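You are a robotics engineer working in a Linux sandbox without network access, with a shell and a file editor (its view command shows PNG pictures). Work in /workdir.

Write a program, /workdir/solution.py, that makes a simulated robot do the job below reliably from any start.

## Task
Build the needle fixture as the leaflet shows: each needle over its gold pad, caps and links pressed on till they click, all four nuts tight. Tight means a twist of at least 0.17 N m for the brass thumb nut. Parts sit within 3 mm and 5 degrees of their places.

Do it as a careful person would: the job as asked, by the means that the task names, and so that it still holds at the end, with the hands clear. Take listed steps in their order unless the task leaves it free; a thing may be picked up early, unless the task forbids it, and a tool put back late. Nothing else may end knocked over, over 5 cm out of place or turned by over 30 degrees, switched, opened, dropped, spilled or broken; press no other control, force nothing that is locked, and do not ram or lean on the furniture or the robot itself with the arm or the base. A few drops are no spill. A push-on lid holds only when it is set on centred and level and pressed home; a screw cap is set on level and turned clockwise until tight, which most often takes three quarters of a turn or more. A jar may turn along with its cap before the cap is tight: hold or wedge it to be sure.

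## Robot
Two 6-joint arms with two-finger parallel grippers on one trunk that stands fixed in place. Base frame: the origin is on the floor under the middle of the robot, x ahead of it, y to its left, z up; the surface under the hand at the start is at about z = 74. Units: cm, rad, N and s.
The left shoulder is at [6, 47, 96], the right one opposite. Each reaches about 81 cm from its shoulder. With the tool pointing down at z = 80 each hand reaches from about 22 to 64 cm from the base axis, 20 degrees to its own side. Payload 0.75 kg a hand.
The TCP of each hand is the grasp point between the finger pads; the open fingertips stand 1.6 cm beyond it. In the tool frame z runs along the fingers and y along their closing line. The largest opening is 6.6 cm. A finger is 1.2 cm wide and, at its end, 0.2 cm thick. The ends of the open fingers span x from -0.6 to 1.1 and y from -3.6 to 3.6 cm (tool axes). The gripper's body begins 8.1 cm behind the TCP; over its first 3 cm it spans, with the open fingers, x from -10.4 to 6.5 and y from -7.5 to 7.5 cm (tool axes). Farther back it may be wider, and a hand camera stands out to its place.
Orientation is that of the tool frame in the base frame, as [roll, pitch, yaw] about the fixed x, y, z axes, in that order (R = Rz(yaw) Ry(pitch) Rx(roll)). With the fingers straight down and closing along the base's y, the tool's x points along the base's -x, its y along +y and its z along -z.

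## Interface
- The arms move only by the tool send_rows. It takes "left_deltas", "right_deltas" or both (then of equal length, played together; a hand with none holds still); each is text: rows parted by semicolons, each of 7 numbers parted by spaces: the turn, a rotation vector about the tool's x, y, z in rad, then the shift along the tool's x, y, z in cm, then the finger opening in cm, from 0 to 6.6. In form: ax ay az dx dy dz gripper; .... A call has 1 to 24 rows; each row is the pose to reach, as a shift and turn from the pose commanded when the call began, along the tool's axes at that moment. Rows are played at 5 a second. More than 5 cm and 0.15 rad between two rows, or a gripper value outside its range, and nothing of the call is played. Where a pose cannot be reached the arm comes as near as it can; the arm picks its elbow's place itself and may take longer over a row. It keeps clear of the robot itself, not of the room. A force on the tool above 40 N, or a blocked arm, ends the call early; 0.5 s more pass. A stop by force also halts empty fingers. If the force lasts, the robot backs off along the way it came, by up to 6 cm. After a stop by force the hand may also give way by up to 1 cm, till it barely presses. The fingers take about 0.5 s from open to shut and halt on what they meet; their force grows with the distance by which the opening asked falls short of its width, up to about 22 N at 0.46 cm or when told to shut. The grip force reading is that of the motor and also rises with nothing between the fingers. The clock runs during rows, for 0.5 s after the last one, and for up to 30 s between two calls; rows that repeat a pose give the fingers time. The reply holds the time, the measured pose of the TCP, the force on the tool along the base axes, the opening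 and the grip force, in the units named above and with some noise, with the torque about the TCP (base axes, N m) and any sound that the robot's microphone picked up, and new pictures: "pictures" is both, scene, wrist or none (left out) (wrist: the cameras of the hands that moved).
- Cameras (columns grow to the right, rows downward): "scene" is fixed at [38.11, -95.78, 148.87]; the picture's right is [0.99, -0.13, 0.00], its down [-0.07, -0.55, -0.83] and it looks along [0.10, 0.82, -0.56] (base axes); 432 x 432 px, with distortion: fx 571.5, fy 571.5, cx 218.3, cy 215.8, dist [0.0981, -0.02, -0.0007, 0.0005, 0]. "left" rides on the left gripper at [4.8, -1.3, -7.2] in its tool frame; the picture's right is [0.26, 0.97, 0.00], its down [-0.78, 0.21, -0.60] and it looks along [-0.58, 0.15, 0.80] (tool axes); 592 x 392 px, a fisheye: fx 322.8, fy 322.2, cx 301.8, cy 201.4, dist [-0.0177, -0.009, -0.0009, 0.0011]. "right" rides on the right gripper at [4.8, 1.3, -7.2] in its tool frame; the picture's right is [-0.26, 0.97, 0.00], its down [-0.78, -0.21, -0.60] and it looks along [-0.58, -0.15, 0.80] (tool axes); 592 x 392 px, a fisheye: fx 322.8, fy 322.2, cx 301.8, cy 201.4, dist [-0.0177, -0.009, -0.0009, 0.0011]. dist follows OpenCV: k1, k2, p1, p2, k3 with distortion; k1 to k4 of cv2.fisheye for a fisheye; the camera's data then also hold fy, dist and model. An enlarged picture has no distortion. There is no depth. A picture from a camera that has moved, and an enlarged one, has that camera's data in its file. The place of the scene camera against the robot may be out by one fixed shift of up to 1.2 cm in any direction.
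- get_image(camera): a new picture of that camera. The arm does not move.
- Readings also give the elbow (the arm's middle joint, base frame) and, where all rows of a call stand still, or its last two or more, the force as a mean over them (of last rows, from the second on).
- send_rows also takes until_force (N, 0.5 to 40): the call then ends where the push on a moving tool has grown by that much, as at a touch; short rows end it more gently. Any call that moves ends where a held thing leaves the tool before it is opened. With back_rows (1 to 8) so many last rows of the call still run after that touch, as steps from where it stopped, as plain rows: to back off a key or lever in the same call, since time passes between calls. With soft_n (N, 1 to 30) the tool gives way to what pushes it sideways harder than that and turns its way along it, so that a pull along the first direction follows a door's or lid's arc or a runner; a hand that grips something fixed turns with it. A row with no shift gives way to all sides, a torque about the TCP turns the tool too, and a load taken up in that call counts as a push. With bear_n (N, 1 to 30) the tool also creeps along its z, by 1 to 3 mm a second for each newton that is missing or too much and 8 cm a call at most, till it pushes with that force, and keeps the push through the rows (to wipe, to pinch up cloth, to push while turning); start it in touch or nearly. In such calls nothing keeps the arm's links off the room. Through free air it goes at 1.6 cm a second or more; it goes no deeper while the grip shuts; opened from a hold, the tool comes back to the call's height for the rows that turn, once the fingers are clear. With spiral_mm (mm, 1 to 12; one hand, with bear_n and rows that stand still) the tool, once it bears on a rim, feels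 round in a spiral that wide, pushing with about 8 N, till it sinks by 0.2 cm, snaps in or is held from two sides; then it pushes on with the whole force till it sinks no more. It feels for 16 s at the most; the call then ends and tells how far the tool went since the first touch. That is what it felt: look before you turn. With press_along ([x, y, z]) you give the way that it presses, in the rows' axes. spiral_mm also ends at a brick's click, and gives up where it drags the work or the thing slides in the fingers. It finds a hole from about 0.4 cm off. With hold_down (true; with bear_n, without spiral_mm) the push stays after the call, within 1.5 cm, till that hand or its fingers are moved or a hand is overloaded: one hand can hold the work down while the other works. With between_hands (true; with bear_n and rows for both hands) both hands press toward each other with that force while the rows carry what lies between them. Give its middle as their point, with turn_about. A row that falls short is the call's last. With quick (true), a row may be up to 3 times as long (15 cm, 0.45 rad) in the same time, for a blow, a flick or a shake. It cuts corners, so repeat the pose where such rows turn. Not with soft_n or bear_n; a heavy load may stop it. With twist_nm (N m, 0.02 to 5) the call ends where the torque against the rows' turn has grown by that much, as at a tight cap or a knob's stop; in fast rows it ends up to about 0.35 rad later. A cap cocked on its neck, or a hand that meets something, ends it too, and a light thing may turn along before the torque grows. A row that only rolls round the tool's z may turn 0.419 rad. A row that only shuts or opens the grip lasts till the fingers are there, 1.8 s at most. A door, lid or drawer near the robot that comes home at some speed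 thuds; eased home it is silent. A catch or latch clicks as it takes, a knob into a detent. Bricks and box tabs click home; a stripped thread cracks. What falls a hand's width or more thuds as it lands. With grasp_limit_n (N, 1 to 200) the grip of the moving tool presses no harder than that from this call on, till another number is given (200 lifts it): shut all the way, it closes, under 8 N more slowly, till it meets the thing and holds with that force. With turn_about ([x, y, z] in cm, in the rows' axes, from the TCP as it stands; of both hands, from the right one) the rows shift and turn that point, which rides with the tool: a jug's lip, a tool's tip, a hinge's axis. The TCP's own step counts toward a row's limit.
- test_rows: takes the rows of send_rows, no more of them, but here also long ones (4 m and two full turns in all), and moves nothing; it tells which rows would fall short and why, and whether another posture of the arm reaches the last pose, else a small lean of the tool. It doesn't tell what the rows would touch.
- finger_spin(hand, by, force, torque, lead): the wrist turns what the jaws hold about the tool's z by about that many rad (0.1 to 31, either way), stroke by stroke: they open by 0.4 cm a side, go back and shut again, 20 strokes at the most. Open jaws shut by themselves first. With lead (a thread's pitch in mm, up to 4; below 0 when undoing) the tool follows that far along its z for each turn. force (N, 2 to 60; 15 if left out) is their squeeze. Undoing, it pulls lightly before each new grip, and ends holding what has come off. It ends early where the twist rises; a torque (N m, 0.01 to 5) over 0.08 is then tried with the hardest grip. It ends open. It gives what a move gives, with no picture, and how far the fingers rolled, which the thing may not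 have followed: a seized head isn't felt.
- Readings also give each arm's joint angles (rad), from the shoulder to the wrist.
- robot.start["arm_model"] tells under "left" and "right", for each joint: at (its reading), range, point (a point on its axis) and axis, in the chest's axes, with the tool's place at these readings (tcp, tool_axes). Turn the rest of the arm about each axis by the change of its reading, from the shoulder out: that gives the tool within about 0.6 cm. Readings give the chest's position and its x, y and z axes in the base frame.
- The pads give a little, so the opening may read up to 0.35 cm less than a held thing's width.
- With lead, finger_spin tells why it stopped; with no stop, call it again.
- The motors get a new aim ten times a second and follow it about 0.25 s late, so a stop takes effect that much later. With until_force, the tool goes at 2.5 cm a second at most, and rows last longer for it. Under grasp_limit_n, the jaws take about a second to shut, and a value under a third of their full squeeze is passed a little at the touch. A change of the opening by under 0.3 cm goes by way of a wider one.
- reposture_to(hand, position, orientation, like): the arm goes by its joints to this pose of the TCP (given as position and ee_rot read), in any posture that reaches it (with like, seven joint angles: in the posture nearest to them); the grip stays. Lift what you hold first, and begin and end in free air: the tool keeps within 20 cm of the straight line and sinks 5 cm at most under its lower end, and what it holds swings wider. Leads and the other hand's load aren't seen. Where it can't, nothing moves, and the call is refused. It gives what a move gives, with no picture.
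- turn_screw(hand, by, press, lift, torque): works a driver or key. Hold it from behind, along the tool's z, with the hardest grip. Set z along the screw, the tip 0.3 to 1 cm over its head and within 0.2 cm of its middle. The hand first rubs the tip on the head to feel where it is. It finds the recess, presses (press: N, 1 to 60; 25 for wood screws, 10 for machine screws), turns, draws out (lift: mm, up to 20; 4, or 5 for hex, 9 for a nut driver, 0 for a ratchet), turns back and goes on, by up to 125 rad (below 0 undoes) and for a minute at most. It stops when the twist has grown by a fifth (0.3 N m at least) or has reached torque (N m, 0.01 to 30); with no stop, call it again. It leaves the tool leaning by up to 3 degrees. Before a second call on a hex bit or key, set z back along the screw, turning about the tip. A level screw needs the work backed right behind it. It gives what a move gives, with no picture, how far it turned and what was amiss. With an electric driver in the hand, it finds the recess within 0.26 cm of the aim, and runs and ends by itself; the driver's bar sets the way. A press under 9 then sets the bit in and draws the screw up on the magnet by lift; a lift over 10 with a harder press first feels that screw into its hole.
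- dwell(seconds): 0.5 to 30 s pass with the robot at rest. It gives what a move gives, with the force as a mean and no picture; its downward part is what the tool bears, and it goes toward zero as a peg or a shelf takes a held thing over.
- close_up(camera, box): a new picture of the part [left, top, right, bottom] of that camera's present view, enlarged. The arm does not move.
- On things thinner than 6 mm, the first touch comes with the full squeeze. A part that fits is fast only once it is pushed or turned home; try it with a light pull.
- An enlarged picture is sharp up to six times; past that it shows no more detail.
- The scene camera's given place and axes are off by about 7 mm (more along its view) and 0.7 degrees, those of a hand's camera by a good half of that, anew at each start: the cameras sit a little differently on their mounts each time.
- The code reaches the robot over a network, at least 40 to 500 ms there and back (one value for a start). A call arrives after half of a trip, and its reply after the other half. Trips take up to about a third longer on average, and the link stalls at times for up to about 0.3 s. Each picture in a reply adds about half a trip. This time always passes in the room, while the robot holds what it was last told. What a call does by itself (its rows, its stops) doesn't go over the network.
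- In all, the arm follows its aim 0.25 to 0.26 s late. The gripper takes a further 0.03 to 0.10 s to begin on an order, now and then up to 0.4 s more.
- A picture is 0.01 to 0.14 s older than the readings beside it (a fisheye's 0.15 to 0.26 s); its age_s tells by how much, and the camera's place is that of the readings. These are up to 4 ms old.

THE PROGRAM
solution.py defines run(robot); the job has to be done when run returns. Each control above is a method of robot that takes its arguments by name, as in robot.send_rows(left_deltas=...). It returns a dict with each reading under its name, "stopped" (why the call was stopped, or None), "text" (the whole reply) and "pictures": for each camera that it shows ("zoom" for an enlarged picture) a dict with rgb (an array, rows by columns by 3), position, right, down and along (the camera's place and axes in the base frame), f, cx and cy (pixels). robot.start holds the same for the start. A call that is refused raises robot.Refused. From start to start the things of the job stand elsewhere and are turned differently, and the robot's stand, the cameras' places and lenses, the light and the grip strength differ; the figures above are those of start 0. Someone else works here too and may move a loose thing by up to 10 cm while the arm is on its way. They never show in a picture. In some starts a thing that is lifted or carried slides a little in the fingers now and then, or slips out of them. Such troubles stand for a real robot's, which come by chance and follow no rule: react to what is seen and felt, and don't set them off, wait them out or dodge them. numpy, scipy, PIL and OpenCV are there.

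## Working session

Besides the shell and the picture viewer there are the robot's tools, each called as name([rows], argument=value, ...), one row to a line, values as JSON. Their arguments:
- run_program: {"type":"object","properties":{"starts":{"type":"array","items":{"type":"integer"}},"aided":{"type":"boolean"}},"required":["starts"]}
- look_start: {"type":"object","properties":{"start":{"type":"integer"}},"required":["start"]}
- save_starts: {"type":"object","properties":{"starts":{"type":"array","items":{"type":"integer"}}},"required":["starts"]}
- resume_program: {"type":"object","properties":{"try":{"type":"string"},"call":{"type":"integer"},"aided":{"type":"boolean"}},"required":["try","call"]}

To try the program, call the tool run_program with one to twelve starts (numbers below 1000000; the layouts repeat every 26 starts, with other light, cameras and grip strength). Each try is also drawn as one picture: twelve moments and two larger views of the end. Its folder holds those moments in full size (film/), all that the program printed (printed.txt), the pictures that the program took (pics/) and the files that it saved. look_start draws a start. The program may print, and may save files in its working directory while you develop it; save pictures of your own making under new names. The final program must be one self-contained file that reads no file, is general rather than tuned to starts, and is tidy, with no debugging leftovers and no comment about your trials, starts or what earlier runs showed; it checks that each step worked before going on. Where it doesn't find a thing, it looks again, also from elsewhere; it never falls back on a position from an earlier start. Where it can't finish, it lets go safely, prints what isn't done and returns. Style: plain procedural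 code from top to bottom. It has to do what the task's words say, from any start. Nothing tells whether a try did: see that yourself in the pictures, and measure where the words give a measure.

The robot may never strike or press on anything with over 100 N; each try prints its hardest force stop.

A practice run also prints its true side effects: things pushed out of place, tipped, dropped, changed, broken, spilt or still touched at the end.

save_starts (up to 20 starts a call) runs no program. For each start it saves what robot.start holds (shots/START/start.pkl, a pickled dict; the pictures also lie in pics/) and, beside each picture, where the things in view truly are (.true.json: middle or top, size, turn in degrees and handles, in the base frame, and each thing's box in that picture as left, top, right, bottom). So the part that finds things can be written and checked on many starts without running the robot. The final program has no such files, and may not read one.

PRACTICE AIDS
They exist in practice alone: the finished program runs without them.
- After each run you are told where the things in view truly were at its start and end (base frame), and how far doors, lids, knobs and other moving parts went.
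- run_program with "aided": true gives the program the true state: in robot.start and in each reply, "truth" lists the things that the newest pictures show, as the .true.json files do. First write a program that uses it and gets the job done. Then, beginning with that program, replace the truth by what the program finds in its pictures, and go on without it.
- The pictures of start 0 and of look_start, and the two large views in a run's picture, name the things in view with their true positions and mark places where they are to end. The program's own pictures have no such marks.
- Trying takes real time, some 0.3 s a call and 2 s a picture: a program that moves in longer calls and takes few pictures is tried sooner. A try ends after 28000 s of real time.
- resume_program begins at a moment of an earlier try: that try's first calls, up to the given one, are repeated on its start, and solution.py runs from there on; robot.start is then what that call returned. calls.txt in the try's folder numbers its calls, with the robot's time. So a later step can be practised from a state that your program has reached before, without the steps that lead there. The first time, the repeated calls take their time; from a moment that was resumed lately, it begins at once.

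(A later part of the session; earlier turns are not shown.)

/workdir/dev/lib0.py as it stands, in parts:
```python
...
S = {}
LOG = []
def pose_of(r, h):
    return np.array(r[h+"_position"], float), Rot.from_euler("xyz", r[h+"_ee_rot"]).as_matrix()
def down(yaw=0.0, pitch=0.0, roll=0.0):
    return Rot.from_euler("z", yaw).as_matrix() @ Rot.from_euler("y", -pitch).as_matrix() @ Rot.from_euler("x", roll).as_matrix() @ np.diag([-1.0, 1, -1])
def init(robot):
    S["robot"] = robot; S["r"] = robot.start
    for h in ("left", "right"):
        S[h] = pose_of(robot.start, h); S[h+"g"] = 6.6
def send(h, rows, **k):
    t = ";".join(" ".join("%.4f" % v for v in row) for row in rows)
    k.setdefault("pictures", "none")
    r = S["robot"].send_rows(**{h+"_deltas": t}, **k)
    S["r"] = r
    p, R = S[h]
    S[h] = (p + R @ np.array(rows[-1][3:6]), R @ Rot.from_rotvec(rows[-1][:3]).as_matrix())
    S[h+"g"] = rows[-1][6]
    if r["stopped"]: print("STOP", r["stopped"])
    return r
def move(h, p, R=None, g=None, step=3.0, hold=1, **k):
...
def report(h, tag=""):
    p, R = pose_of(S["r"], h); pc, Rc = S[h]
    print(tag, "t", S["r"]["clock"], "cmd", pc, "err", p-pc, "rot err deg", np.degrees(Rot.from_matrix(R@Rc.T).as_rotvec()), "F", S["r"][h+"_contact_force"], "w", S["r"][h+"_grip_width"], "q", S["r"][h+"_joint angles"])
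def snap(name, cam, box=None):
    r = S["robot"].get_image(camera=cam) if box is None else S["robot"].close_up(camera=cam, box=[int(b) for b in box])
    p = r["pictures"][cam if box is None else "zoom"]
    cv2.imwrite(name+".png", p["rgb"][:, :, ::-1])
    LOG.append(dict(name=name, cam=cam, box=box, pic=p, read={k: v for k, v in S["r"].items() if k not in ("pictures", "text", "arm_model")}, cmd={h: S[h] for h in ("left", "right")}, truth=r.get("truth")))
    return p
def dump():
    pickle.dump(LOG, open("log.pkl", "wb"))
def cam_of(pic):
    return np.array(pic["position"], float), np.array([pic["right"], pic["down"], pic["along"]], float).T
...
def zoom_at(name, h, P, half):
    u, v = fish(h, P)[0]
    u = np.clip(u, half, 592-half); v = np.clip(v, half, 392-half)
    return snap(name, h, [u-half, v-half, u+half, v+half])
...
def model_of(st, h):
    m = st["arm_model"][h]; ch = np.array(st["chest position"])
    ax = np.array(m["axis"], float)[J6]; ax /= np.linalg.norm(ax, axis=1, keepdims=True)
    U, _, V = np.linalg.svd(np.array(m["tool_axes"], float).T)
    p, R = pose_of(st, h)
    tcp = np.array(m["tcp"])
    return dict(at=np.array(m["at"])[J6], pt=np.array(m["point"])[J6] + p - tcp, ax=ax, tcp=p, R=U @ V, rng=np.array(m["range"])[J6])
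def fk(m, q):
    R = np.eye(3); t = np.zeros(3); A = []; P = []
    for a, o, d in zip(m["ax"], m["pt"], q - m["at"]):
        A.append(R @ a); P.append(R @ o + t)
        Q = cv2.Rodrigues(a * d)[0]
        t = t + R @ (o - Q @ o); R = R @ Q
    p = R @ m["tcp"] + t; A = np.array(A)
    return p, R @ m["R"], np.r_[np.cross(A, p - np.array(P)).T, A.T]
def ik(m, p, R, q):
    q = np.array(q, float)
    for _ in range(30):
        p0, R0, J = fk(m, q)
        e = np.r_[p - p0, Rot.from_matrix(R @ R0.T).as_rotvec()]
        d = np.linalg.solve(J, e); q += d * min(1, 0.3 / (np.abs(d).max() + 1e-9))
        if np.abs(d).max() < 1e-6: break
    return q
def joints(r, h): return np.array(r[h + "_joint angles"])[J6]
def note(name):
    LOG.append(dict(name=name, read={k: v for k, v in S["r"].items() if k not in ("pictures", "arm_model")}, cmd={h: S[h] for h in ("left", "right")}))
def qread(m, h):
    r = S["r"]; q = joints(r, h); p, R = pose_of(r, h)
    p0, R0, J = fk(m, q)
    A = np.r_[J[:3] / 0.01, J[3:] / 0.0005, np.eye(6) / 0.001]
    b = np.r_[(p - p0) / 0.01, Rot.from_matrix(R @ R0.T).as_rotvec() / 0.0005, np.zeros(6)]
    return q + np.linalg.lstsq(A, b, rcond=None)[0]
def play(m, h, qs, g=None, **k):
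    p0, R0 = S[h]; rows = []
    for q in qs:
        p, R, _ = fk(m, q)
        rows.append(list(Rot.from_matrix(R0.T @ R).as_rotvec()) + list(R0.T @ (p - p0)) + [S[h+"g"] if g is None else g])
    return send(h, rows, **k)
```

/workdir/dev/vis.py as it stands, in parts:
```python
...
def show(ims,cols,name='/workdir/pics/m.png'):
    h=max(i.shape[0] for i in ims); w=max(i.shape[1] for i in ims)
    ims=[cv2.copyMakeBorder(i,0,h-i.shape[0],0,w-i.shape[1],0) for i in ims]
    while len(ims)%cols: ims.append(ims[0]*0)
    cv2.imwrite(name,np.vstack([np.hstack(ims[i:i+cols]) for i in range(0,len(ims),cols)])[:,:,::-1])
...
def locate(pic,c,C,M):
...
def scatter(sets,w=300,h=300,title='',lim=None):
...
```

View /workdir/pics/m.png

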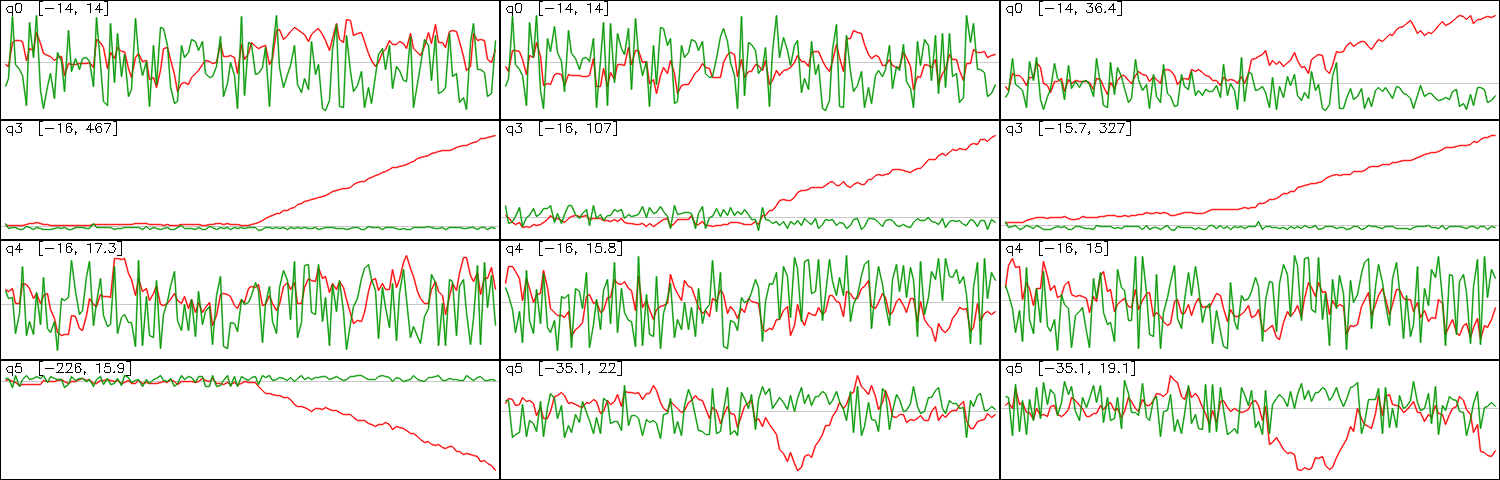

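```bash
cd /workdir/dev; cat > a9.py <<'EOF'
from vis import *
from lib0 import *
for d in ('007_start17','008_start17','008_start12'):
    L=pickle.load(open('/workdir/runs/%s/log.pkl'%d,'rb'))
    st=L[0]['start']; h='right'; m=model_of(st,h)
    X=[];Y=[];DQ=[];QQ=[]
    for e in L[1:]:
        if 'pic' in e: continue
        r=e['read']; S['r']=r; q=qread(m,h); qc=ik(m,*e['cmd'][h],q)
        X.append((qc-q)*1e3);Y.append(np.r_[r[h+'_contact_force'],r[h+'_moment']]); DQ.append(q-joints(r,h))
    X=np.array(X);Y=np.array(Y); A=np.c_[X,np.ones(len(X))]
    K=np.linalg.lstsq(A,Y,rcond=None)[0]; print(K.T); print('res',(Y-A@K).std(0),'std',Y.std(0)); print('q-joints',np.mean(DQ,0)*1e3,np.std(DQ,0)*1e3, 'meanlag',X.mean(0))
EOF
python3 a9.py; cat ../runs/009_start17/printed.txt | head -5
```

```text
[[ 0.23  -0.242  0.421 -0.08   0.439 -0.021 -0.182]
 [ 0.074 -0.158  0.261 -0.095  0.308  0.041  0.179]
 [ 0.03   0.157  0.135  0.066  0.023  0.005 -0.102]
 [-0.006  0.003  0.002 -0.022  0.008 -0.007  0.063]
 [ 0.007  0.001 -0.002  0.007 -0.015 -0.002 -0.062]
 [ 0.003 -0.001 -0.001  0.007  0.     0.003 -0.015]]
res [2.864 1.952 0.902 0.124 0.148 0.027] std [3.723 2.462 1.505 0.13  0.156 0.03 ]
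q-joints [-0.163  0.35  -0.272  0.019 -0.258  0.002] [0.386 0.611 0.562 0.718 0.614 0.852] meanlag [ 0.762 -0.006  0.741  2.558 -2.366 -0.701]
[[ 0.24  -0.238  0.536 -1.627  0.148 -0.324 -0.954]
 [ 0.021 -0.147  0.33  -0.95   0.115 -0.161 -0.472]
 [ 0.163  0.232  0.142 -0.108 -0.085 -0.107  0.054]
 [-0.003 -0.002 -0.008  0.052  0.01   0.002 -0.014]
 [ 0.019  0.001  0.011 -0.081 -0.027 -0.019 -0.015]
 [-0.004  0.     0.     0.005  0.003  0.009 -0.001]]
res [1.495 0.914 0.617 0.063 0.079 0.023] std [3.074 1.919 2.696 0.104 0.177 0.026]
q-joints [-0.263  0.572 -0.357  0.141 -0.197  0.034] [0.526 0.627 0.613 0.738 0.614 0.569] meanlag [ 1.394 -2.729  1.774  0.263 -0.451  0.659]
[[ 0.133 -0.299  0.496  0.533 -0.078 -0.052  0.371]
 [ 0.018 -0.182  0.288  0.119 -0.047 -0.059 -0.27 ]
 [ 0.032  0.232  0.093  0.079 -0.134 -0.037  0.549]
 [-0.003 -0.001  0.001 -0.026  0.027  0.002 -0.105]
 [ 0.02  -0.     0.004  0.019 -0.041 -0.02   0.097]
 [ 0.002  0.    -0.002  0.    -0.002  0.001  0.017]]
res [1.093 0.845 0.52  0.034 0.057 0.021] std [3.447 2.162 2.531 0.105 0.169 0.024]
q-joints [ 0.716 -0.144  0.127  0.14  -0.235  0.19 ] [0.524 0.582 0.553 0.621 0.533 0.653] meanlag [-2.219 -2.042 -0.262 -1.867  1.082 -1.958]
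```

```bash
cd /workdir; python3 - <<'EOF'
s=open('dev/lib0.py').read()
s=s.replace('''    t = ";".join(" ".join("%.4f" % v for v in row) for row in rows)
''','''    rows = [[round(float(v), 3 if i < 3 else 2) for i, v in enumerate(row)] for row in rows]
    t = ";".join(" ".join("%.3f" % v for v in row) for row in rows)
''')
s+='''
def repost(h, p, R):
    r = S["robot"].reposture_to(hand=h, position=[float(v) for v in p], orientation=[float(v) for v in Rot.from_matrix(R).as_euler("xyz")], like=S["r"][h+"_joint angles"])
    S["r"] = r; S[h] = (np.array(p, float), R)
    return r
def jmove(m, h, q1, hold=1, g=None, speed=1.0):
    q0 = ik(m, *S[h], joints(S["r"], h))
    P = [fk(m, q0 + (q1 - q0) * t) for t in np.linspace(0, 1, 9)]
    d = max(np.linalg.norm(a[0]-b[0]) for a, b in zip(P, P[1:])) * 8
    w = max(Rot.from_matrix(a[1].T@b[1]).magnitude() for a, b in zip(P, P[1:])) * 8
    n = int(max(1, np.ceil(d/3.5/speed), np.ceil(w/0.13/speed)))
    qs = [q0 + (q1 - q0) * i / n for i in range(1, n+1)] + [q1]*hold
    while qs:
        play(m, h, qs[:24], g); qs = qs[24:]
'''
open('dev/lib0.py','w').write(s)
EOF
cat > dev/e8.py <<'EOF'
def run(robot):
    init(robot)
    LOG.append(dict(name="start",start=robot.start))
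    B=np.array([t["centre"] for t in robot.start["truth"] if t["name"]=="fixture base"][0]); B[2]=75
    rng=np.random.default_rng(2)
    home={"left":[28,38,100],"right":[28,-38,100]}
    for h in home:
        repost(h,home[h],down()); report(h)
    for h in home:
        m=model_of(robot.start,h); n=0; sg=1 if h=="left" else -1
        qh=ik(m,np.array(home[h]),down(),joints(S["r"],h))
        while n<22:
            p=np.array([rng.uniform(28,B[0]),B[1]+sg*rng.uniform(-3,28),rng.uniform(85,100)])
            az=np.arctan2(B[1]-p[1],B[0]-p[0]+5)
            R=Rot.from_rotvec(np.r_[rng.normal(0,0.22,2),0]).as_matrix()@down(az+rng.uniform(-1,1))
            try: q=ik(m,p,R,qh)
            except Exception: continue
            if np.linalg.norm(fk(m,q)[0]-p)>0.01 or q[2]<0.4 or q[1]>1.1 or abs(q[3])>1 or abs(q[5])>2.9 or not 0.4<q[4]<2.0: continue
            d=R.T@(B-p)-[4.8,-1.3*sg,-7.2]; dist=np.linalg.norm(d); d/=dist
            if d@[-.58,.15*sg,.8]<0.8 or d@[-0.78,.21*sg,-.6]>0.1 or dist>42: continue
            s=rng.choice([-1,1],6)
            jmove(m,h,q-s*0.05,hold=0); play(m,h,[q-s*0.05*(1-t) for t in (.25,.5,.75,1,1)])
            zoom_at("w",h,B,min(150,int(3000/dist))); LOG[-1]["s"]=s; LOG[-1]["B"]=B
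            play(m,h,[q+s*0.05*t for t in (.5,1,1,.75,.5,.25,0,0)]); note("back"); LOG[-1]["s"]=-s; LOG[-1]["cam"]=h
            n+=1
        jmove(m,h,qh); report(h)
    dump()
EOF
cat dev/lib0.py dev/e8.py > solution.py
```

```text
(no output)
```

run_program(starts=[0,3,11], aided=true)

```text
start 0: the program ran to its end; ended at 296 s after 180 calls; force stops 0; side effects: none; picture: runs/010_start0/film.png
truly, at the start (base frame, cm): fixture base middle [55.5, -1.5, 76.5], turned -90.0 degrees; board nest middle [40.9, 4.7, 74.6], turned -87.0 degrees; red test board middle [40.1, -11.9, 74.8], turned -126.0 degrees; steel pillar middle [41.7, -26.0, 75.2], turned -49.0 degrees; red needle arm middle [57.5, 15.7, 75.9], turned -1.0 degrees; steel pillar middle [33.0, -15.9, 75.2], turned 176.0 degrees; yellow needle arm middle [51.3, 14.7, 75.9], turned -168.0 degrees; steel pillar middle [47.5, -27.9, 75.2], turned -116.0 degrees; green needle arm middle [64.0, 19.3, 75.9], turned -169.0 degrees; steel pillar middle [55.3, -17.3, 75.2], turned 155.0 degrees; black needle arm middle [33.3, 7.7, 74.5], turned -18.0 degrees; white retaining cap middle [33.0, -2.4, 74.8], turned -99.0 degrees; white retaining cap middle [50.0, -17.4, 74.8], turned -72.0 degrees; brass thumb nut middle [59.6, -24.0, 75.0], turned -5.0 degrees; brass thumb nut middle [39.8, -21.0, 75.0], turned -9.0 degrees; brass thumb nut middle [32.5, -20.9, 75.0], turned 22.0 degrees
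truly, at the end (base frame, cm): fixture base middle [55.5, -1.5, 76.5], turned -90.0 degrees; board nest middle [40.9, 4.7, 74.6], turned -87.0 degrees; red test board middle [40.1, -11.9, 74.8], turned -126.0 degrees; steel pillar middle [41.7, -26.0, 75.2], turned -49.0 degrees; red needle arm middle [57.5, 15.7, 75.9], turned -1.0 degrees; steel pillar middle [33.0, -15.9, 75.2], turned 176.0 degrees; yellow needle arm middle [51.3, 14.7, 75.9], turned -168.0 degrees; steel pillar middle [47.5, -27.9, 75.2], turned -116.0 degrees; green needle arm middle [64.0, 19.3, 75.9], turned -169.0 degrees; steel pillar middle [55.3, -17.3, 75.2], turned 155.0 degrees; black needle arm middle [33.3, 7.7, 74.5], turned -18.0 degrees; white retaining cap middle [33.0, -2.4, 74.8], turned -99.0 degrees; white retaining cap middle [50.0, -17.4, 74.8], turned -72.0 degrees; brass thumb nut middle [59.6, -24.0, 75.0], turned -5.0 degrees; brass thumb nut middle [39.8, -21.0, 75.0], turned -9.0 degrees; brass thumb nut middle [32.5, -20.9, 75.0], turned 22.0 degrees
 t 1.6 cmd [ 28.  38. 100.] err [-0.03 -0.1  -0.38] rot err deg [ 0.493  1.031 -0.038] F [6.6, -2.9, 0.9] w 6.61 q [0.393, -0.363, 0.0, 2.154, 0.0, 1.37, 0.393]
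 t 3.5 cmd [ 28. -38. 100.] err [-0.02  0.09 -0.35] rot err deg [-0.321  0.916  0.094] F [6.2, 2.2, 1.8] w 6.62 q [0.391, -0.365, 0.0, 2.155, 0.002, 1.37, 0.389]
 t 154.9 cmd [27.998 38.002 99.998] err [ 0.322 -0.032 -0.268] rot err deg [ 0.077  0.556 -0.297] F [5.1, -3.3, 0.0] w 6.61 q [0.382, -0.361, 0.0, 2.149, 0.003, 1.363, 0.375]
 t 295.8 cmd [ 28.002 -38.001 100.003] err [ 0.228  0.151 -0.153] rot err deg [-0.39   0.65   0.105] F [7.0, 3.6, 1.1] w 6.62 q [0.391, -0.361, 0.0, 2.147, -0.002, 1.37, 0.389]

start 3: the program ran to its end; ended at 369 s after 180 calls; force stops 0; side effects: none; picture: runs/010_start3/film.png
truly, at the start (base frame, cm): fixture base middle [55.5, -6.5, 76.5], turned -90.0 degrees; board nest middle [41.1, -0.6, 74.6], turned -90.0 degrees; red test board middle [41.9, -14.0, 74.8], turned -88.0 degrees; steel pillar middle [58.6, -20.7, 75.2], turned 168.0 degrees; red needle arm middle [59.2, 11.4, 75.9], turned 2.0 degrees; steel pillar middle [50.8, -33.3, 75.2], turned -39.0 degrees; yellow needle arm middle [30.8, 1.3, 74.5], turned -179.0 degrees; steel pillar middle [40.5, -21.5, 75.2], turned 65.0 degrees; green needle arm middle [47.4, 11.5, 75.6], turned -166.0 degrees; steel pillar middle [55.9, -24.6, 75.2], turned 159.0 degrees; black needle arm middle [39.2, 4.6, 74.9], turned 74.0 degrees; white retaining cap middle [33.7, -6.0, 74.8], turned 12.0 degrees; white retaining cap middle [35.4, -19.0, 74.8], turned -54.0 degrees; brass thumb nut middle [36.1, -29.4, 75.0], turned 51.0 degrees; brass thumb nut middle [48.8, -20.2, 75.0], turned 102.0 degrees; brass thumb nut middle [44.0, -28.8, 75.0], turned -155.0 degrees
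truly, at the end (base frame, cm): fixture base middle [55.5, -6.5, 76.5], turned -90.0 degrees; board nest middle [41.1, -0.6, 74.6], turned -90.0 degrees; red test board middle [41.9, -14.0, 74.8], turned -88.0 degrees; steel pillar middle [58.6, -20.7, 75.2], turned 168.0 degrees; red needle arm middle [59.2, 11.4, 75.9], turned 2.0 degrees; steel pillar middle [50.8, -33.3, 75.2], turned -39.0 degrees; yellow needle arm middle [30.8, 1.3, 74.5], turned -179.0 degrees; steel pillar middle [40.5, -21.5, 75.2], turned 65.0 degrees; green needle arm middle [47.4, 11.5, 75.6], turned -166.0 degrees; steel pillar middle [55.9, -24.6, 75.2], turned 159.0 degrees; black needle arm middle [39.2, 4.6, 74.9], turned 74.0 degrees; white retaining cap middle [33.7, -6.0, 74.8], turned 12.0 degrees; white retaining cap middle [35.4, -19.0, 74.8], turned -54.0 degrees; brass thumb nut middle [36.1, -29.4, 75.0], turned 51.0 degrees; brass thumb nut middle [48.8, -20.2, 75.0], turned 102.0 degrees; brass thumb nut middle [44.0, -28.8, 75.0], turned -155.0 degrees
 t 2.0 cmd [ 28.  38. 100.] err [-0.02 -0.05 -0.42] rot err deg [ 0.265  0.974 -0.208] F [5.8, -2.8, 2.2] w 6.61 q [0.387, -0.365, 0.0, 2.157, 0.003, 1.368, 0.382]
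 t 3.8 cmd [ 28. -38. 100.] err [-0.02  0.07 -0.35] rot err deg [-0.32   1.032 -0.088] F [4.2, 2.1, 1.8] w 6.55 q [0.389, -0.365, 0.0, 2.154, 0.003, 1.37, 0.391]
 t 187.0 cmd [28.004 37.998 99.998] err [ 0.006 -0.068 -0.378] rot err deg [0.202 0.554 0.067] F [6.2, -2.7, 1.1] w 6.61 q [0.389, -0.368, 0.0, 2.159, 0.002, 1.363, 0.391]
 t 368.9 cmd [ 27.999 -38.004 100.002] err [ 0.031 -0.076 -0.402] rot err deg [-0.795  1.107  0.001] F [6.2, 2.8, 1.9] w 6.55 q [0.389, -0.361, 0.0, 2.154, -0.005, 1.372, 0.389]

start 11: the program ran to its end; ended at 293 s after 180 calls; force stops 0; side effects: none; picture: runs/010_start11/film.png
truly, at the start (base frame, cm): fixture base middle [55.5, 3.5, 76.5], turned -90.0 degrees; board nest middle [41.5, 8.7, 74.6], turned -87.0 degrees; red test board middle [41.7, -4.0, 74.8], turned -87.0 degrees; steel pillar middle [55.6, -19.7, 75.2], turned 10.0 degrees; red needle arm middle [48.5, 20.7, 75.9], turned -26.0 degrees; steel pillar middle [32.6, -12.6, 75.2], turned 136.0 degrees; yellow needle arm middle [43.3, 30.2, 74.5], turned -82.0 degrees; steel pillar middle [47.1, -20.3, 75.2], turned 72.0 degrees; green needle arm middle [62.8, 19.3, 75.9], turned -28.0 degrees; steel pillar middle [66.2, -11.0, 75.2], turned -12.0 degrees; black needle arm middle [35.3, 8.1, 74.5], turned -165.0 degrees; white retaining cap middle [37.6, -19.1, 74.8], turned -72.0 degrees; white retaining cap middle [30.6, 7.4, 74.8], turned 84.0 degrees; brass thumb nut middle [33.8, -6.9, 75.0], turned -179.0 degrees; brass thumb nut middle [48.0, -14.7, 75.0], turned -74.0 degrees; brass thumb nut middle [60.9, -11.3, 75.0], turned -160.0 degrees
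truly, at the end (base frame, cm): fixture base middle [55.5, 3.5, 76.5], turned -90.0 degrees; board nest middle [41.5, 8.7, 74.6], turned -87.0 degrees; red test board middle [41.7, -4.0, 74.8], turned -87.0 degrees; steel pillar middle [55.6, -19.7, 75.2], turned 10.0 degrees; red needle arm middle [48.5, 20.7, 75.9], turned -26.0 degrees; steel pillar middle [32.6, -12.6, 75.2], turned 136.0 degrees; yellow needle arm middle [43.3, 30.2, 74.5], turned -82.0 degrees; steel pillar middle [47.1, -20.3, 75.2], turned 72.0 degrees; green needle arm middle [62.8, 19.3, 75.9], turned -28.0 degrees; black needle arm middle [35.3, 8.1, 74.5], turned -165.0 degrees; white retaining cap middle [37.6, -19.1, 74.8], turned -72.0 degrees; white retaining cap middle [30.6, 7.4, 74.8], turned 84.0 degrees; brass thumb nut middle [33.8, -6.9, 75.0], turned -179.0 degrees; brass thumb nut middle [48.0, -14.7, 75.0], turned -74.0 degrees; red supply link middle [30.9, -0.8, 75.6], turned -91.0 degrees; black supply link middle [35.4, 15.8, 75.6], turned 70.0 degrees
 t 1.6 cmd [ 28.  38. 100.] err [-0.07 -0.09 -0.28] rot err deg [ 0.378  0.802 -0.094] F [5.6, -3.0, 2.2] w 6.6 q [0.394, -0.368, 0.0, 2.155, 0.0, 1.37, 0.391]
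 t 3.6 cmd [ 28. -38. 100.] err [-0.07  0.14 -0.32] rot err deg [-0.435  1.088  0.038] F [6.4, 2.3, 1.3] w 6.59 q [0.394, -0.363, 0.0, 2.152, 0.002, 1.374, 0.393]
 t 150.5 cmd [27.998 37.998 99.999] err [-0.048  0.112 -0.549] rot err deg [ 0.764  0.942 -0.1  ] F [5.2, -2.3, 2.7] w 6.6 q [0.389, -0.367, 0.0, 2.162, -0.007, 1.365, 0.389]
 t 292.8 cmd [ 27.999 -37.996  99.996] err [ 0.281  0.106 -0.506] rot err deg [-0.2    0.78   0.044] F [5.9, 2.5, 0.1] w 6.59 q [0.386, -0.356, 0.0, 2.154, 0.002, 1.36, 0.384]
```

```bash
cd /workdir/dev; cat > a10.py <<'EOF'
from vis import *
from lib0 import *
import glob
M,_=pickle.load(open('ba2.pkl','rb')); M=M/1.0014
out={}
for d in sorted(glob.glob('/workdir/runs/010*')):
    L=pickle.load(open(d+'/log.pkl','rb')); st=L[0]['start']
    for h in ('left','right'):
        m=model_of(st,h); p0,R0=pose_of(st,h); c0,C0=cam_of(st['pictures'][h]); cm=R0.T@(c0-p0); Cm=R0.T@C0
        rec=[];lags=[]
        for e in L[1:]:
            if e['cam']!=h: continue
            S['r']=e['read']; q=qread(m,h); qc=ik(m,*e['cmd'][h],q); lags.append((q,qc-q,e['s']))
            if 'pic' not in e: continue
            c,C=cam_of(e['pic']); r=locate(e['pic'],c-e['B'],C,M)
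            if r is None or len(r[2])<20 or r[4].std()>0.6: continue
            rec.append(dict(q=q,c=c,C=C,ct=r[0]+e['B'],Ct=r[1],P=M[r[2]]+e['B'],uv=r[3],pic={k:v for k,v in e['pic'].items() if k!='rgb'},std=r[4].std()))
        out[d[-8:],h]=dict(m=m,cm=cm,Cm=Cm,rec=rec,lags=lags); print(d,h,len(rec),np.median([r['std'] for r in rec]),cm)
pickle.dump(out,open('kin.pkl','wb'))
ims=[]
for j in range(6):
  for h in ('left','right'):
    sets=[]
    for k,v in out.items():
        if k[1]==h: sets.append(np.array([((fk(v['m'],q)[2][2,1]*-1-40)/1 if j==1 else (s[j]*10+q[j]*4),l[j]*1e3) for q,l,s in v['lags']]))
    ims.append(scatter(sets,260,260,h+' q%d'%j))
show(ims,6)
EOF
time python3 a10.py
```

```text
/workdir/runs/010_start0 left 22 0.10389821087995627 [ 4.822 -1.258 -7.175]
/workdir/runs/010_start0 right 19 0.11065143198965206 [ 4.796  1.277 -7.119]
/workdir/runs/010_start11 left 15 0.14584180388652399 [ 4.834 -1.262 -7.146]
/workdir/runs/010_start11 right 20 0.1273807610928054 [ 4.74   1.298 -7.093]
/workdir/runs/010_start3 left 21 0.13718497196749924 [ 4.805 -1.307 -7.134]
/workdir/runs/010_start3 right 9 0.1266992000469224 [ 4.79   1.197 -6.994]
real	1m50.600s
user	2m40.814s
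sys	0m8.019s
```

View /workdir/pics/m.png

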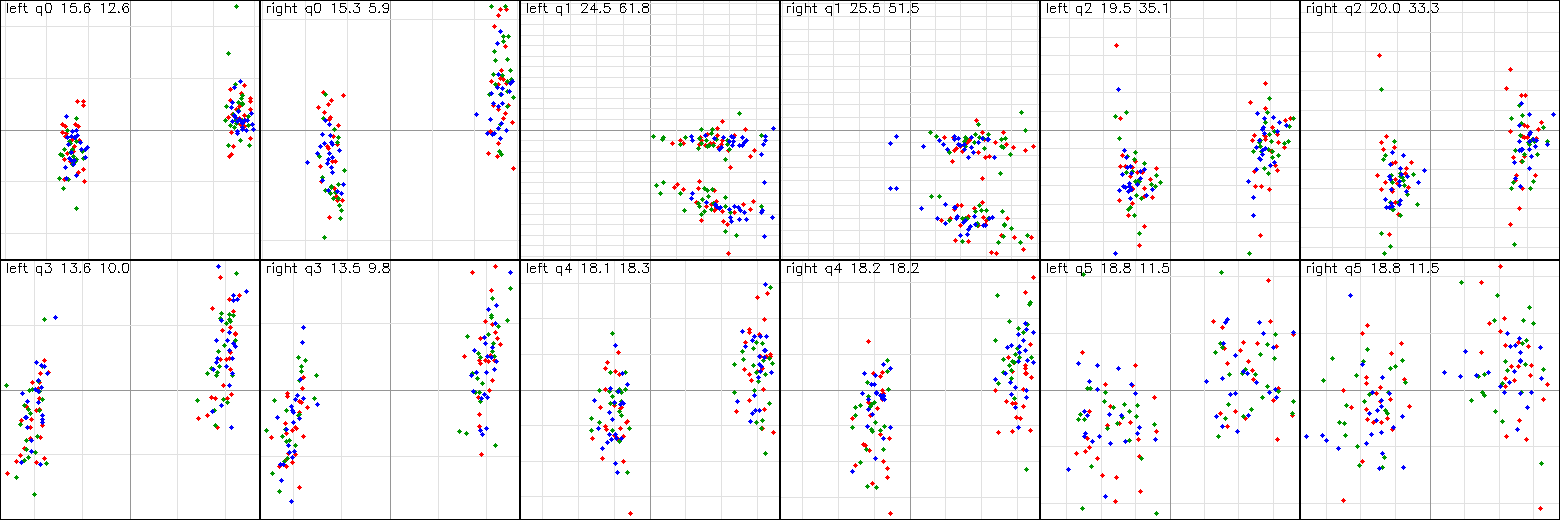

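```bash
cd /workdir/dev; cat > a11.py <<'EOF'
from vis import *
from lib0 import *
D=pickle.load(open('kin.pkl','rb'))
def skew(v): return np.array([[0,-v[2],v[1]],[v[2],0,-v[0]],[-v[1],v[0],0]])
def chain(m,q):
    R = np.eye(3); t = np.zeros(3); A = []; P = []
    for a, o, d in zip(m["ax"], m["pt"], q - m["at"]):
        A.append(R @ a); P.append(R @ o + t)
        Q = cv2.Rodrigues(a * d)[0]
        t = t + R @ (o - Q @ o); R = R @ Q
    return np.array(A),np.array(P),R @ m["tcp"] + t,R@m["R"]
def basis(m,q,c,C):
    A,P,p,R=chain(m,q); cols={}
    tw=lambda a,o:np.r_[np.cross(a,c-o),a]
    for j in range(6): cols['off%d'%j]=tw(A[j],P[j])
    for k in range(3):
        cols['mt%d'%k]=np.r_[R[:,k],0,0,0]; cols['mr%d'%k]=np.r_[0,0,0,R[:,k]]
        cols['bt%d'%k]=np.r_[np.eye(3)[k],0,0,0]
        if k<2: cols['br%d'%k]=tw(np.eye(3)[k],P[1])
    pts=[((P[1]+P[2])/2,0.8,1),((P[2]+P[4])/2,0.9,2),(p-R[:,2]*12,0.9,4)]
    for j in (1,2,3,4):
        tq=sum(np.cross(x-P[j],[0,0,-mass*0.0981])@A[j] for x,mass,f in pts if f>=j or j==3 and f==4)
        cols['sag%d'%j]=tw(A[j],P[j])*tq
        cols['sgn%d'%j]=tw(A[j],P[j])*np.tanh(tq/0.1)
    for j in range(6):
        cols['sin%d'%j]=tw(A[j],P[j])*np.sin(q[j]); cols['cos%d'%j]=tw(A[j],P[j])*np.cos(q[j])
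    for j,(a,b) in enumerate([(P[1],P[2]),(P[2],P[4])]): cols['len%d'%j]=np.r_[(b-a)/30,0,0,0]
    for j in (1,2,4):
        cols['twa%d'%j]=tw(np.cross(A[j],(P[j+1]-P[j])/np.linalg.norm(P[j+1]-P[j])),P[j]); cols['twb%d'%j]=tw((P[j+1]-P[j])/np.linalg.norm(P[j+1]-P[j]),P[j])
    return cols
sets={'a':('off','mt','mr'),'b':('off','mt','mr','bt'),'c':('off','mt','mr','bt','br'),'d':('off','mt','mr','bt','sag'),'e':('off','mt','mr','bt','sag','sgn'),'f':('off','mt','mr','bt','sag','sin','cos'),'g':('off','mt','mr','bt','br','sag','len','tw')}
for name,use in sets.items():
  print(name,use)
  for k,v in D.items():
    X=[];Y=[]
    for r in v['rec']:
        b=basis(v['m'],r['q'],r['c'],r['C']); keys=[n for n in b if n.startswith(use)]
        W=np.r_[1,1,1,30,30,30]
        X.append(np.array([b[n] for n in keys]).T*W[:,None]); Y.append(np.r_[r['ct']-r['c'],Rot.from_matrix(r['Ct']@r['C'].T).as_rotvec()]*W)
    X=np.concatenate(X);Y=np.concatenate(Y)
    sig=np.array([0.5 if n[:2] in('mt','bt','le') else 0.01 if n[:2] in ('mr','br','tw') else 0.04 if n[:3]=='off' else 0.01 for n in keys])
    x=np.linalg.lstsq(np.r_[X/0.05,np.diag(1/sig)],np.r_[Y/0.05,0*sig],rcond=None)[0]
    res=(Y-X@x).reshape(-1,6)
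    print('  ',k,'pos',res[:,:3].std(0),'deg',np.degrees(res[:,3:].std(0)/30), ' '.join('%s=%.3f'%(n,a) for n,a in zip(keys,x)) if name=='d' else '')
EOF
python3 a11.py
```

```text
a ('off', 'mt', 'mr')
   ('0_start0', 'left') pos [0.025 0.031 0.031] deg [0.081 0.06  0.047] 
   ('0_start0', 'right') pos [0.033 0.054 0.072] deg [0.128 0.1   0.096] 
   ('_start11', 'left') pos [0.145 0.148 0.127] deg [0.137 0.191 0.095] 
   ('_start11', 'right') pos [0.046 0.067 0.097] deg [0.145 0.177 0.089] 
   ('0_start3', 'left') pos [0.033 0.038 0.078] deg [0.059 0.029 0.07 ] 
   ('0_start3', 'right') pos [0.074 0.202 0.136] deg [0.074 0.032 0.072] 
b ('off', 'mt', 'mr', 'bt')
   ('0_start0', 'left') pos [0.021 0.018 0.029] deg [0.07  0.053 0.043] 
   ('0_start0', 'right') pos [0.023 0.021 0.065] deg [0.083 0.057 0.093] 
   ('_start11', 'left') pos [0.038 0.031 0.053] deg [0.118 0.172 0.078] 
   ('_start11', 'right') pos [0.047 0.037 0.083] deg [0.082 0.125 0.083] 
   ('0_start3', 'left') pos [0.027 0.028 0.071] deg [0.052 0.024 0.057] 
   ('0_start3', 'right') pos [0.034 0.031 0.041] deg [0.03  0.045 0.042] 
c ('off', 'mt', 'mr', 'bt', 'br')
   ('0_start0', 'left') pos [0.02  0.016 0.031] deg [0.064 0.051 0.037] 
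   ('0_start0', 'right') pos [0.017 0.017 0.061] deg [0.081 0.051 0.093] 
   ('_start11', 'left') pos [0.04  0.031 0.05 ] deg [0.118 0.165 0.072] 
   ('_start11', 'right') pos [0.025 0.02  0.036] deg [0.064 0.101 0.054] 
   ('0_start3', 'left') pos [0.01  0.02  0.015] deg [0.022 0.014 0.014] 
   ('0_start3', 'right') pos [0.025 0.028 0.02 ] deg [0.033 0.021 0.05 ] 
d ('off', 'mt', 'mr', 'bt', 'sag')
   ('0_start0', 'left') pos [0.022 0.016 0.027] deg [0.063 0.054 0.043] off0=-0.000 off1=0.004 off2=0.003 off3=-0.004 off4=-0.001 off5=-0.010 mt0=-0.373 mr0=-0.002 bt0=-0.169 mt1=0.103 mr1=-0.006 bt1=-0.097 mt2=-0.244 mr2=0.000 bt2=-0.075 sag1=-0.000 sag2=-0.002 sag3=-0.001 sag4=-0.000
   ('0_start0', 'right') pos [0.024 0.019 0.061] deg [0.075 0.059 0.091] off0=0.012 off1=0.000 off2=-0.013 off3=-0.043 off4=-0.011 off5=0.049 mt0=0.103 mr0=0.002 bt0=-0.405 mt1=0.262 mr1=-0.003 bt1=0.309 mt2=-0.642 mr2=0.003 bt2=-0.057 sag1=0.000 sag2=0.003 sag3=-0.003 sag4=-0.000
   ('_start11', 'left') pos [0.036 0.03  0.05 ] deg [0.098 0.17  0.081] off0=-0.011 off1=-0.000 off2=0.013 off3=0.043 off4=-0.049 off5=0.005 mt0=-0.660 mr0=0.003 bt0=-0.732 mt1=-0.181 mr1=-0.003 bt1=0.320 mt2=0.677 mr2=0.000 bt2=0.146 sag1=-0.000 sag2=-0.002 sag3=0.001 sag4=-0.010
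   ('_start11', 'right') pos [0.048 0.037 0.083] deg [0.079 0.123 0.082] off0=0.000 off1=-0.004 off2=-0.004 off3=0.014 off4=0.034 off5=-0.025 mt0=0.567 mr0=-0.002 bt0=0.573 mt1=-0.227 mr1=0.002 bt1=-0.212 mt2=0.254 mr2=-0.003 bt2=-0.161 sag1=-0.000 sag2=-0.000 sag3=0.001 sag4=-0.003
   ('0_start3', 'left') pos [0.026 0.03  0.068] deg [0.046 0.021 0.057] off0=-0.006 off1=-0.010 off2=0.017 off3=0.025 off4=-0.006 off5=-0.057 mt0=0.124 mr0=-0.000 bt0=-0.012 mt1=-0.005 mr1=0.001 bt1=0.199 mt2=0.525 mr2=0.004 bt2=-0.048 sag1=0.000 sag2=-0.004 sag3=0.002 sag4=-0.002
   ('0_start3', 'right') pos [0.035 0.029 0.038] deg [0.025 0.036 0.036] off0=0.023 off1=0.004 off2=0.015 off3=-0.068 off4=0.042 off5=0.016 mt0=0.871 mr0=0.002 bt0=1.015 mt1=-0.253 mr1=0.004 bt1=0.267 mt2=-0.692 mr2=0.002 bt2=0.307 sag1=0.000 sag2=-0.003 sag3=0.004 sag4=0.003
e ('off', 'mt', 'mr', 'bt', 'sag', 'sgn')
   ('0_start0', 'left') pos [0.022 0.016 0.027] deg [0.063 0.053 0.043] 
   ('0_start0', 'right') pos [0.021 0.019 0.061] deg [0.071 0.051 0.09 ] 
   ('_start11', 'left') pos [0.036 0.03  0.05 ] deg [0.087 0.17  0.079] 
   ('_start11', 'right') pos [0.044 0.036 0.083] deg [0.082 0.113 0.085] 
   ('0_start3', 'left') pos [0.026 0.03  0.067] deg [0.045 0.02  0.058] 
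   ('0_start3', 'right') pos [0.034 0.029 0.038] deg [0.027 0.033 0.036] 
f ('off', 'mt', 'mr', 'bt', 'sag', 'sin', 'cos')
   ('0_start0', 'left') pos [0.021 0.015 0.025] deg [0.061 0.054 0.041] 
   ('0_start0', 'right') pos [0.018 0.018 0.054] deg [0.068 0.047 0.065] 
   ('_start11', 'left') pos [0.033 0.032 0.043] deg [0.093 0.165 0.072] 
   ('_start11', 'right') pos [0.042 0.04  0.082] deg [0.08  0.119 0.082] 
   ('0_start3', 'left') pos [0.024 0.028 0.063] deg [0.046 0.021 0.057] 
   ('0_start3', 'right') pos [0.034 0.027 0.036] deg [0.025 0.034 0.032] 
g ('off', 'mt', 'mr', 'bt', 'br', 'sag', 'len', 'tw')
   ('0_start0', 'left') pos [0.021 0.016 0.026] deg [0.059 0.05  0.034] 
   ('0_start0', 'right') pos [0.018 0.018 0.051] deg [0.072 0.052 0.078] 
   ('_start11', 'left') pos [0.032 0.031 0.045] deg [0.1   0.146 0.066] 
   ('_start11', 'right') pos [0.023 0.018 0.033] deg [0.059 0.097 0.042] 
   ('0_start3', 'left') pos [0.009 0.019 0.014] deg [0.018 0.014 0.015] 
   ('0_start3', 'right') pos [0.02  0.016 0.021] deg [0.024 0.015 0.017] 
```

```bash
cd /workdir; cat > dev/e9.py <<'EOF'
import time
def run(robot):
    init(robot); t0=time.time()
    LOG.append(dict(name="start",start=robot.start))
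    B=np.array([t["centre"] for t in robot.start["truth"] if t["name"]=="fixture base"][0]); B[2]=75
    home={"left":[28,38,100],"right":[28,-38,100]}
    for h in home:
        repost(h,home[h],down())
    for h in home:
        m=model_of(robot.start,h); sg=1 if h=="left" else -1
        qh=ik(m,np.array(home[h]),down(),joints(S["r"],h))
        if h=="left":
            for p,pitch in (([B[0]-20,B[1]+18,100],-0.3),([B[0]-8,B[1]+24,98],-0.1)):
                for k in range(20):
                    q=ik(m,np.array(p)+[0,k,0],down(0.26*sg*-1,pitch),qh)
                    if q[2]>0.45 and np.linalg.norm(fk(m,q)[0]-p-[0,k,0])<0.01: break
                jmove(m,h,q,hold=2); snap("sv",h,[110,0,470,300])
        else:
            jmove(m,h,ik(m,np.array([B[0]-22,B[1]-22,84]),down(0,0),qh),hold=2)
            for g in (6.6,5,3,1,0):
                move(h,S[h][0],g=g,hold=4)
                if g>2:
                    for s in (-1,1):
                        p,R=pose_of(S["r"],h); zoom_at("fin",h,p+R@[0.5,s*(g/2+0.3),0.2],55)
                else:
                    p,R=pose_of(S["r"],h); zoom_at("fin",h,p+R@[0.5,0,0.2],55)
            move(h,S[h][0],g=6.6,hold=1)
        jmove(m,h,qh)
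    dump(); print(t0,time.time())
EOF
cat dev/lib0.py dev/e9.py > solution.py; cd dev; cat > a12.py <<'EOF'
from vis import *
from lib0 import *
import glob
for d in sorted(glob.glob('/workdir/runs/010*')):
    L=pickle.load(open(d+'/log.pkl','rb')); st=L[0]['start']
    for h in ('left','right'):
        p0,R0=pose_of(st,h); c0,C0=cam_of(st['pictures'][h]); cm=R0.T@(c0-p0); Cm=R0.T@C0
        X=[]
        for e in L[1:]:
            if e['cam']==h and 'pic' in e:
                p,R=pose_of(e['read'],h); c,C=cam_of(e['pic']); X.append(np.r_[R.T@(c-p),Rot.from_matrix(R.T@C@Cm.T).as_rotvec()*1e3])
        print(cm,np.mean(X,0),np.std(X,0), st[h+'_ee_rot'], st['pictures'][h]['f'],st['pictures'][h]['age_s'])
EOF
python3 a12.py
```

```text
[ 4.822 -1.258 -7.175] [ 4.84  -1.269 -7.179 -0.712  0.049  0.578] [0.022 0.019 0.017 0.743 0.869 0.79 ] [3.132, -0.012, 3.138] 322.8 0.23
[ 4.796  1.277 -7.119] [ 4.799  1.265 -7.14  -0.298 -0.946 -0.202] [0.034 0.042 0.048 1.075 0.706 0.949] [-3.129, -0.01, -3.138] 322.8 0.158
[ 4.834 -1.262 -7.146] [ 4.856 -1.263 -7.151 -1.342 -1.241  0.064] [0.023 0.036 0.021 0.797 1.239 0.633] [3.131, -0.012, 3.14] 322.8 0.194
[ 4.74   1.298 -7.093] [ 4.819  1.263 -7.1   -0.638  0.733  0.525] [0.036 0.049 0.018 0.809 1.234 0.601] [-3.129, -0.005, -3.138] 322.8 0.24
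[ 4.805 -1.307 -7.134] [ 4.819 -1.272 -7.157  0.282  1.203  0.037] [0.024 0.026 0.044 0.903 0.89  0.79 ] [3.129, -0.007, 3.138] 322.8 0.205
[ 4.79   1.197 -6.994] [ 4.818  1.236 -7.     0.452 -0.091 -0.639] [0.039 0.047 0.022 0.955 0.797 0.798] [-3.133, -0.012, -3.138] 322.8 0.164
```

run_program(starts=[1,2,7], aided=true)

```text
start 1: the program ran to its end; ended at 27 s after 23 calls; force stops 0; side effects: none; picture: runs/011_start1/film.png
truly, at the start (base frame, cm): fixture base middle [55.5, 8.5, 76.5], turned -90.0 degrees; board nest middle [40.9, 13.8, 74.6], turned -91.0 degrees; red test board middle [43.2, 0.3, 74.8], turned -86.0 degrees; steel pillar middle [60.7, -5.7, 75.2], turned 3.0 degrees; red needle arm middle [55.8, 26.0, 75.9], turned 3.0 degrees; steel pillar middle [45.5, -6.8, 75.2], turned 34.0 degrees; yellow needle arm middle [44.1, 35.6, 74.5], turned -81.0 degrees; steel pillar middle [60.3, -11.8, 75.2], turned 142.0 degrees; green needle arm middle [61.5, 27.6, 75.9], turned 0.0 degrees; steel pillar middle [39.7, -17.0, 75.2], turned 1.0 degrees; black needle arm middle [40.3, 16.9, 75.1], turned -54.0 degrees; white retaining cap middle [35.3, 1.1, 74.8], turned 21.0 degrees; white retaining cap middle [33.1, 35.4, 74.8], turned 65.0 degrees; brass thumb nut middle [33.9, -4.9, 75.0], turned 155.0 degrees; brass thumb nut middle [65.2, -15.1, 75.0], turned -69.0 degrees; brass thumb nut middle [55.4, -6.4, 75.0], turned -82.0 degrees
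truly, at the end (base frame, cm): fixture base middle [55.5, 8.5, 76.5], turned -90.0 degrees; board nest middle [40.9, 13.8, 74.6], turned -91.0 degrees; red test board middle [43.2, 0.3, 74.8], turned -86.0 degrees; steel pillar middle [60.7, -5.7, 75.2], turned 3.0 degrees; red needle arm middle [55.8, 26.0, 75.9], turned 3.0 degrees; steel pillar middle [45.5, -6.8, 75.2], turned 34.0 degrees; yellow needle arm middle [44.1, 35.6, 74.5], turned -81.0 degrees; steel pillar middle [60.3, -11.8, 75.2], turned 142.0 degrees; green needle arm middle [61.5, 27.6, 75.9], turned 0.0 degrees; steel pillar middle [39.7, -17.0, 75.2], turned 1.0 degrees; black needle arm middle [40.3, 16.9, 75.1], turned -54.0 degrees; white retaining cap middle [35.3, 1.1, 74.8], turned 21.0 degrees; white retaining cap middle [33.1, 35.4, 74.8], turned 65.0 degrees; brass thumb nut middle [33.9, -4.9, 75.0], turned 155.0 degrees; brass thumb nut middle [65.2, -15.1, 75.0], turned -69.0 degrees; brass thumb nut middle [55.4, -6.4, 75.0], turned -82.0 degrees
1797872485.073523 1797872530.6579435

start 2: the program ran to its end; ended at 37 s after 23 calls; force stops 0; side effects: none; picture: runs/011_start2/film.png
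truly, at the start (base frame, cm): fixture base middle [60.5, -6.5, 76.5], turned -90.0 degrees; board nest middle [44.4, -7.3, 74.6], turned 6.0 degrees; red test board middle [39.6, -17.5, 74.8], turned -75.0 degrees; steel pillar middle [48.3, -32.1, 75.2], turned 167.0 degrees; red needle arm middle [45.6, 1.0, 74.5], turned -51.0 degrees; steel pillar middle [71.2, -22.1, 75.2], turned 89.0 degrees; yellow needle arm middle [52.6, 11.8, 75.9], turned 0.0 degrees; steel pillar middle [45.9, -18.3, 75.2], turned 9.0 degrees; green needle arm middle [38.1, 20.0, 74.5], turned 87.0 degrees; steel pillar middle [73.4, -29.0, 75.2], turned -160.0 degrees; black needle arm middle [60.2, 10.2, 75.6], turned -69.0 degrees; white retaining cap middle [49.5, 20.1, 74.8], turned 27.0 degrees; white retaining cap middle [62.6, -29.7, 74.8], turned 1.0 degrees; brass thumb nut middle [58.4, -24.6, 75.0], turned -124.0 degrees; brass thumb nut middle [47.5, -22.5, 75.0], turned 121.0 degrees; brass thumb nut middle [65.7, -22.5, 75.0], turned -163.0 degrees
truly, at the end (base frame, cm): fixture base middle [60.5, -6.5, 76.5], turned -90.0 degrees; board nest middle [44.4, -7.3, 74.6], turned 6.0 degrees; red test board middle [39.6, -17.5, 74.8], turned -75.0 degrees; steel pillar middle [48.3, -32.1, 75.2], turned 167.0 degrees; red needle arm middle [45.6, 1.0, 74.5], turned -51.0 degrees; steel pillar middle [71.2, -22.1, 75.2], turned 89.0 degrees; yellow needle arm middle [52.6, 11.8, 75.9], turned 0.0 degrees; steel pillar middle [45.9, -18.3, 75.2], turned 9.0 degrees; green needle arm middle [38.1, 20.0, 74.5], turned 87.0 degrees; steel pillar middle [73.4, -29.0, 75.2], turned -160.0 degrees; black needle arm middle [60.2, 10.2, 75.6], turned -69.0 degrees; white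 retaining cap middle [49.5, 20.1, 74.8], turned 27.0 degrees; white retaining cap middle [62.6, -29.7, 74.8], turned 1.0 degrees; brass thumb nut middle [58.4, -24.6, 75.0], turned -124.0 degrees; brass thumb nut middle [47.5, -22.5, 75.0], turned 121.0 degrees; brass thumb nut middle [65.7, -22.5, 75.0], turned -163.0 degrees
1797872485.3004713 1797872538.6322696

start 7: the program ran to its end; ended at 32 s after 23 calls; force stops 0; side effects: none; picture: runs/011_start7/film.png
truly, at the start (base frame, cm): fixture base middle [55.5, -1.5, 76.5], turned -90.0 degrees; board nest middle [41.9, -1.2, 74.6], turned -92.0 degrees; red test board middle [39.8, -13.8, 74.8], turned 161.0 degrees; steel pillar middle [32.2, -19.7, 75.2], turned 161.0 degrees; red needle arm middle [64.6, 26.3, 74.5], turned -168.0 degrees; steel pillar middle [34.3, -2.7, 75.2], turned 156.0 degrees; yellow needle arm middle [48.2, 24.4, 74.5], turned -79.0 degrees; steel pillar middle [59.5, -22.3, 75.2], turned 77.0 degrees; green needle arm middle [46.5, 4.4, 74.6], turned 95.0 degrees; steel pillar middle [51.7, -23.5, 75.2], turned 172.0 degrees; black needle arm middle [52.2, 16.3, 75.9], turned 0.0 degrees; white retaining cap middle [35.0, 4.3, 74.8], turned 25.0 degrees; white retaining cap middle [37.5, -27.5, 74.8], turned -10.0 degrees; brass thumb nut middle [70.6, -23.2, 75.0], turned 35.0 degrees; brass thumb nut middle [65.2, -16.3, 75.0], turned -112.0 degrees; brass thumb nut middle [44.0, -28.6, 75.0], turned 45.0 degrees
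truly, at the end (base frame, cm): fixture base middle [55.5, -1.5, 76.5], turned -90.0 degrees; board nest middle [41.9, -1.2, 74.6], turned -92.0 degrees; red test board middle [39.8, -13.8, 74.8], turned 161.0 degrees; steel pillar middle [32.2, -19.7, 75.2], turned 161.0 degrees; red needle arm middle [64.6, 26.3, 74.5], turned -168.0 degrees; steel pillar middle [34.3, -2.7, 75.2], turned 156.0 degrees; yellow needle arm middle [48.2, 24.4, 74.5], turned -79.0 degrees; steel pillar middle [59.5, -22.3, 75.2], turned 77.0 degrees; green needle arm middle [46.5, 4.4, 74.6], turned 95.0 degrees; steel pillar middle [51.7, -23.5, 75.2], turned 172.0 degrees; black needle arm middle [52.2, 16.3, 75.9], turned 0.0 degrees; white retaining cap middle [35.0, 4.3, 74.8], turned 25.0 degrees; white retaining cap middle [37.5, -27.5, 74.8], turned -10.0 degrees; brass thumb nut middle [70.6, -23.2, 75.0], turned 35.0 degrees; brass thumb nut middle [65.2, -16.3, 75.0], turned -112.0 degrees; brass thumb nut middle [44.0, -28.6, 75.0], turned 45.0 degrees
1797872485.9751863 1797872536.9873078
```

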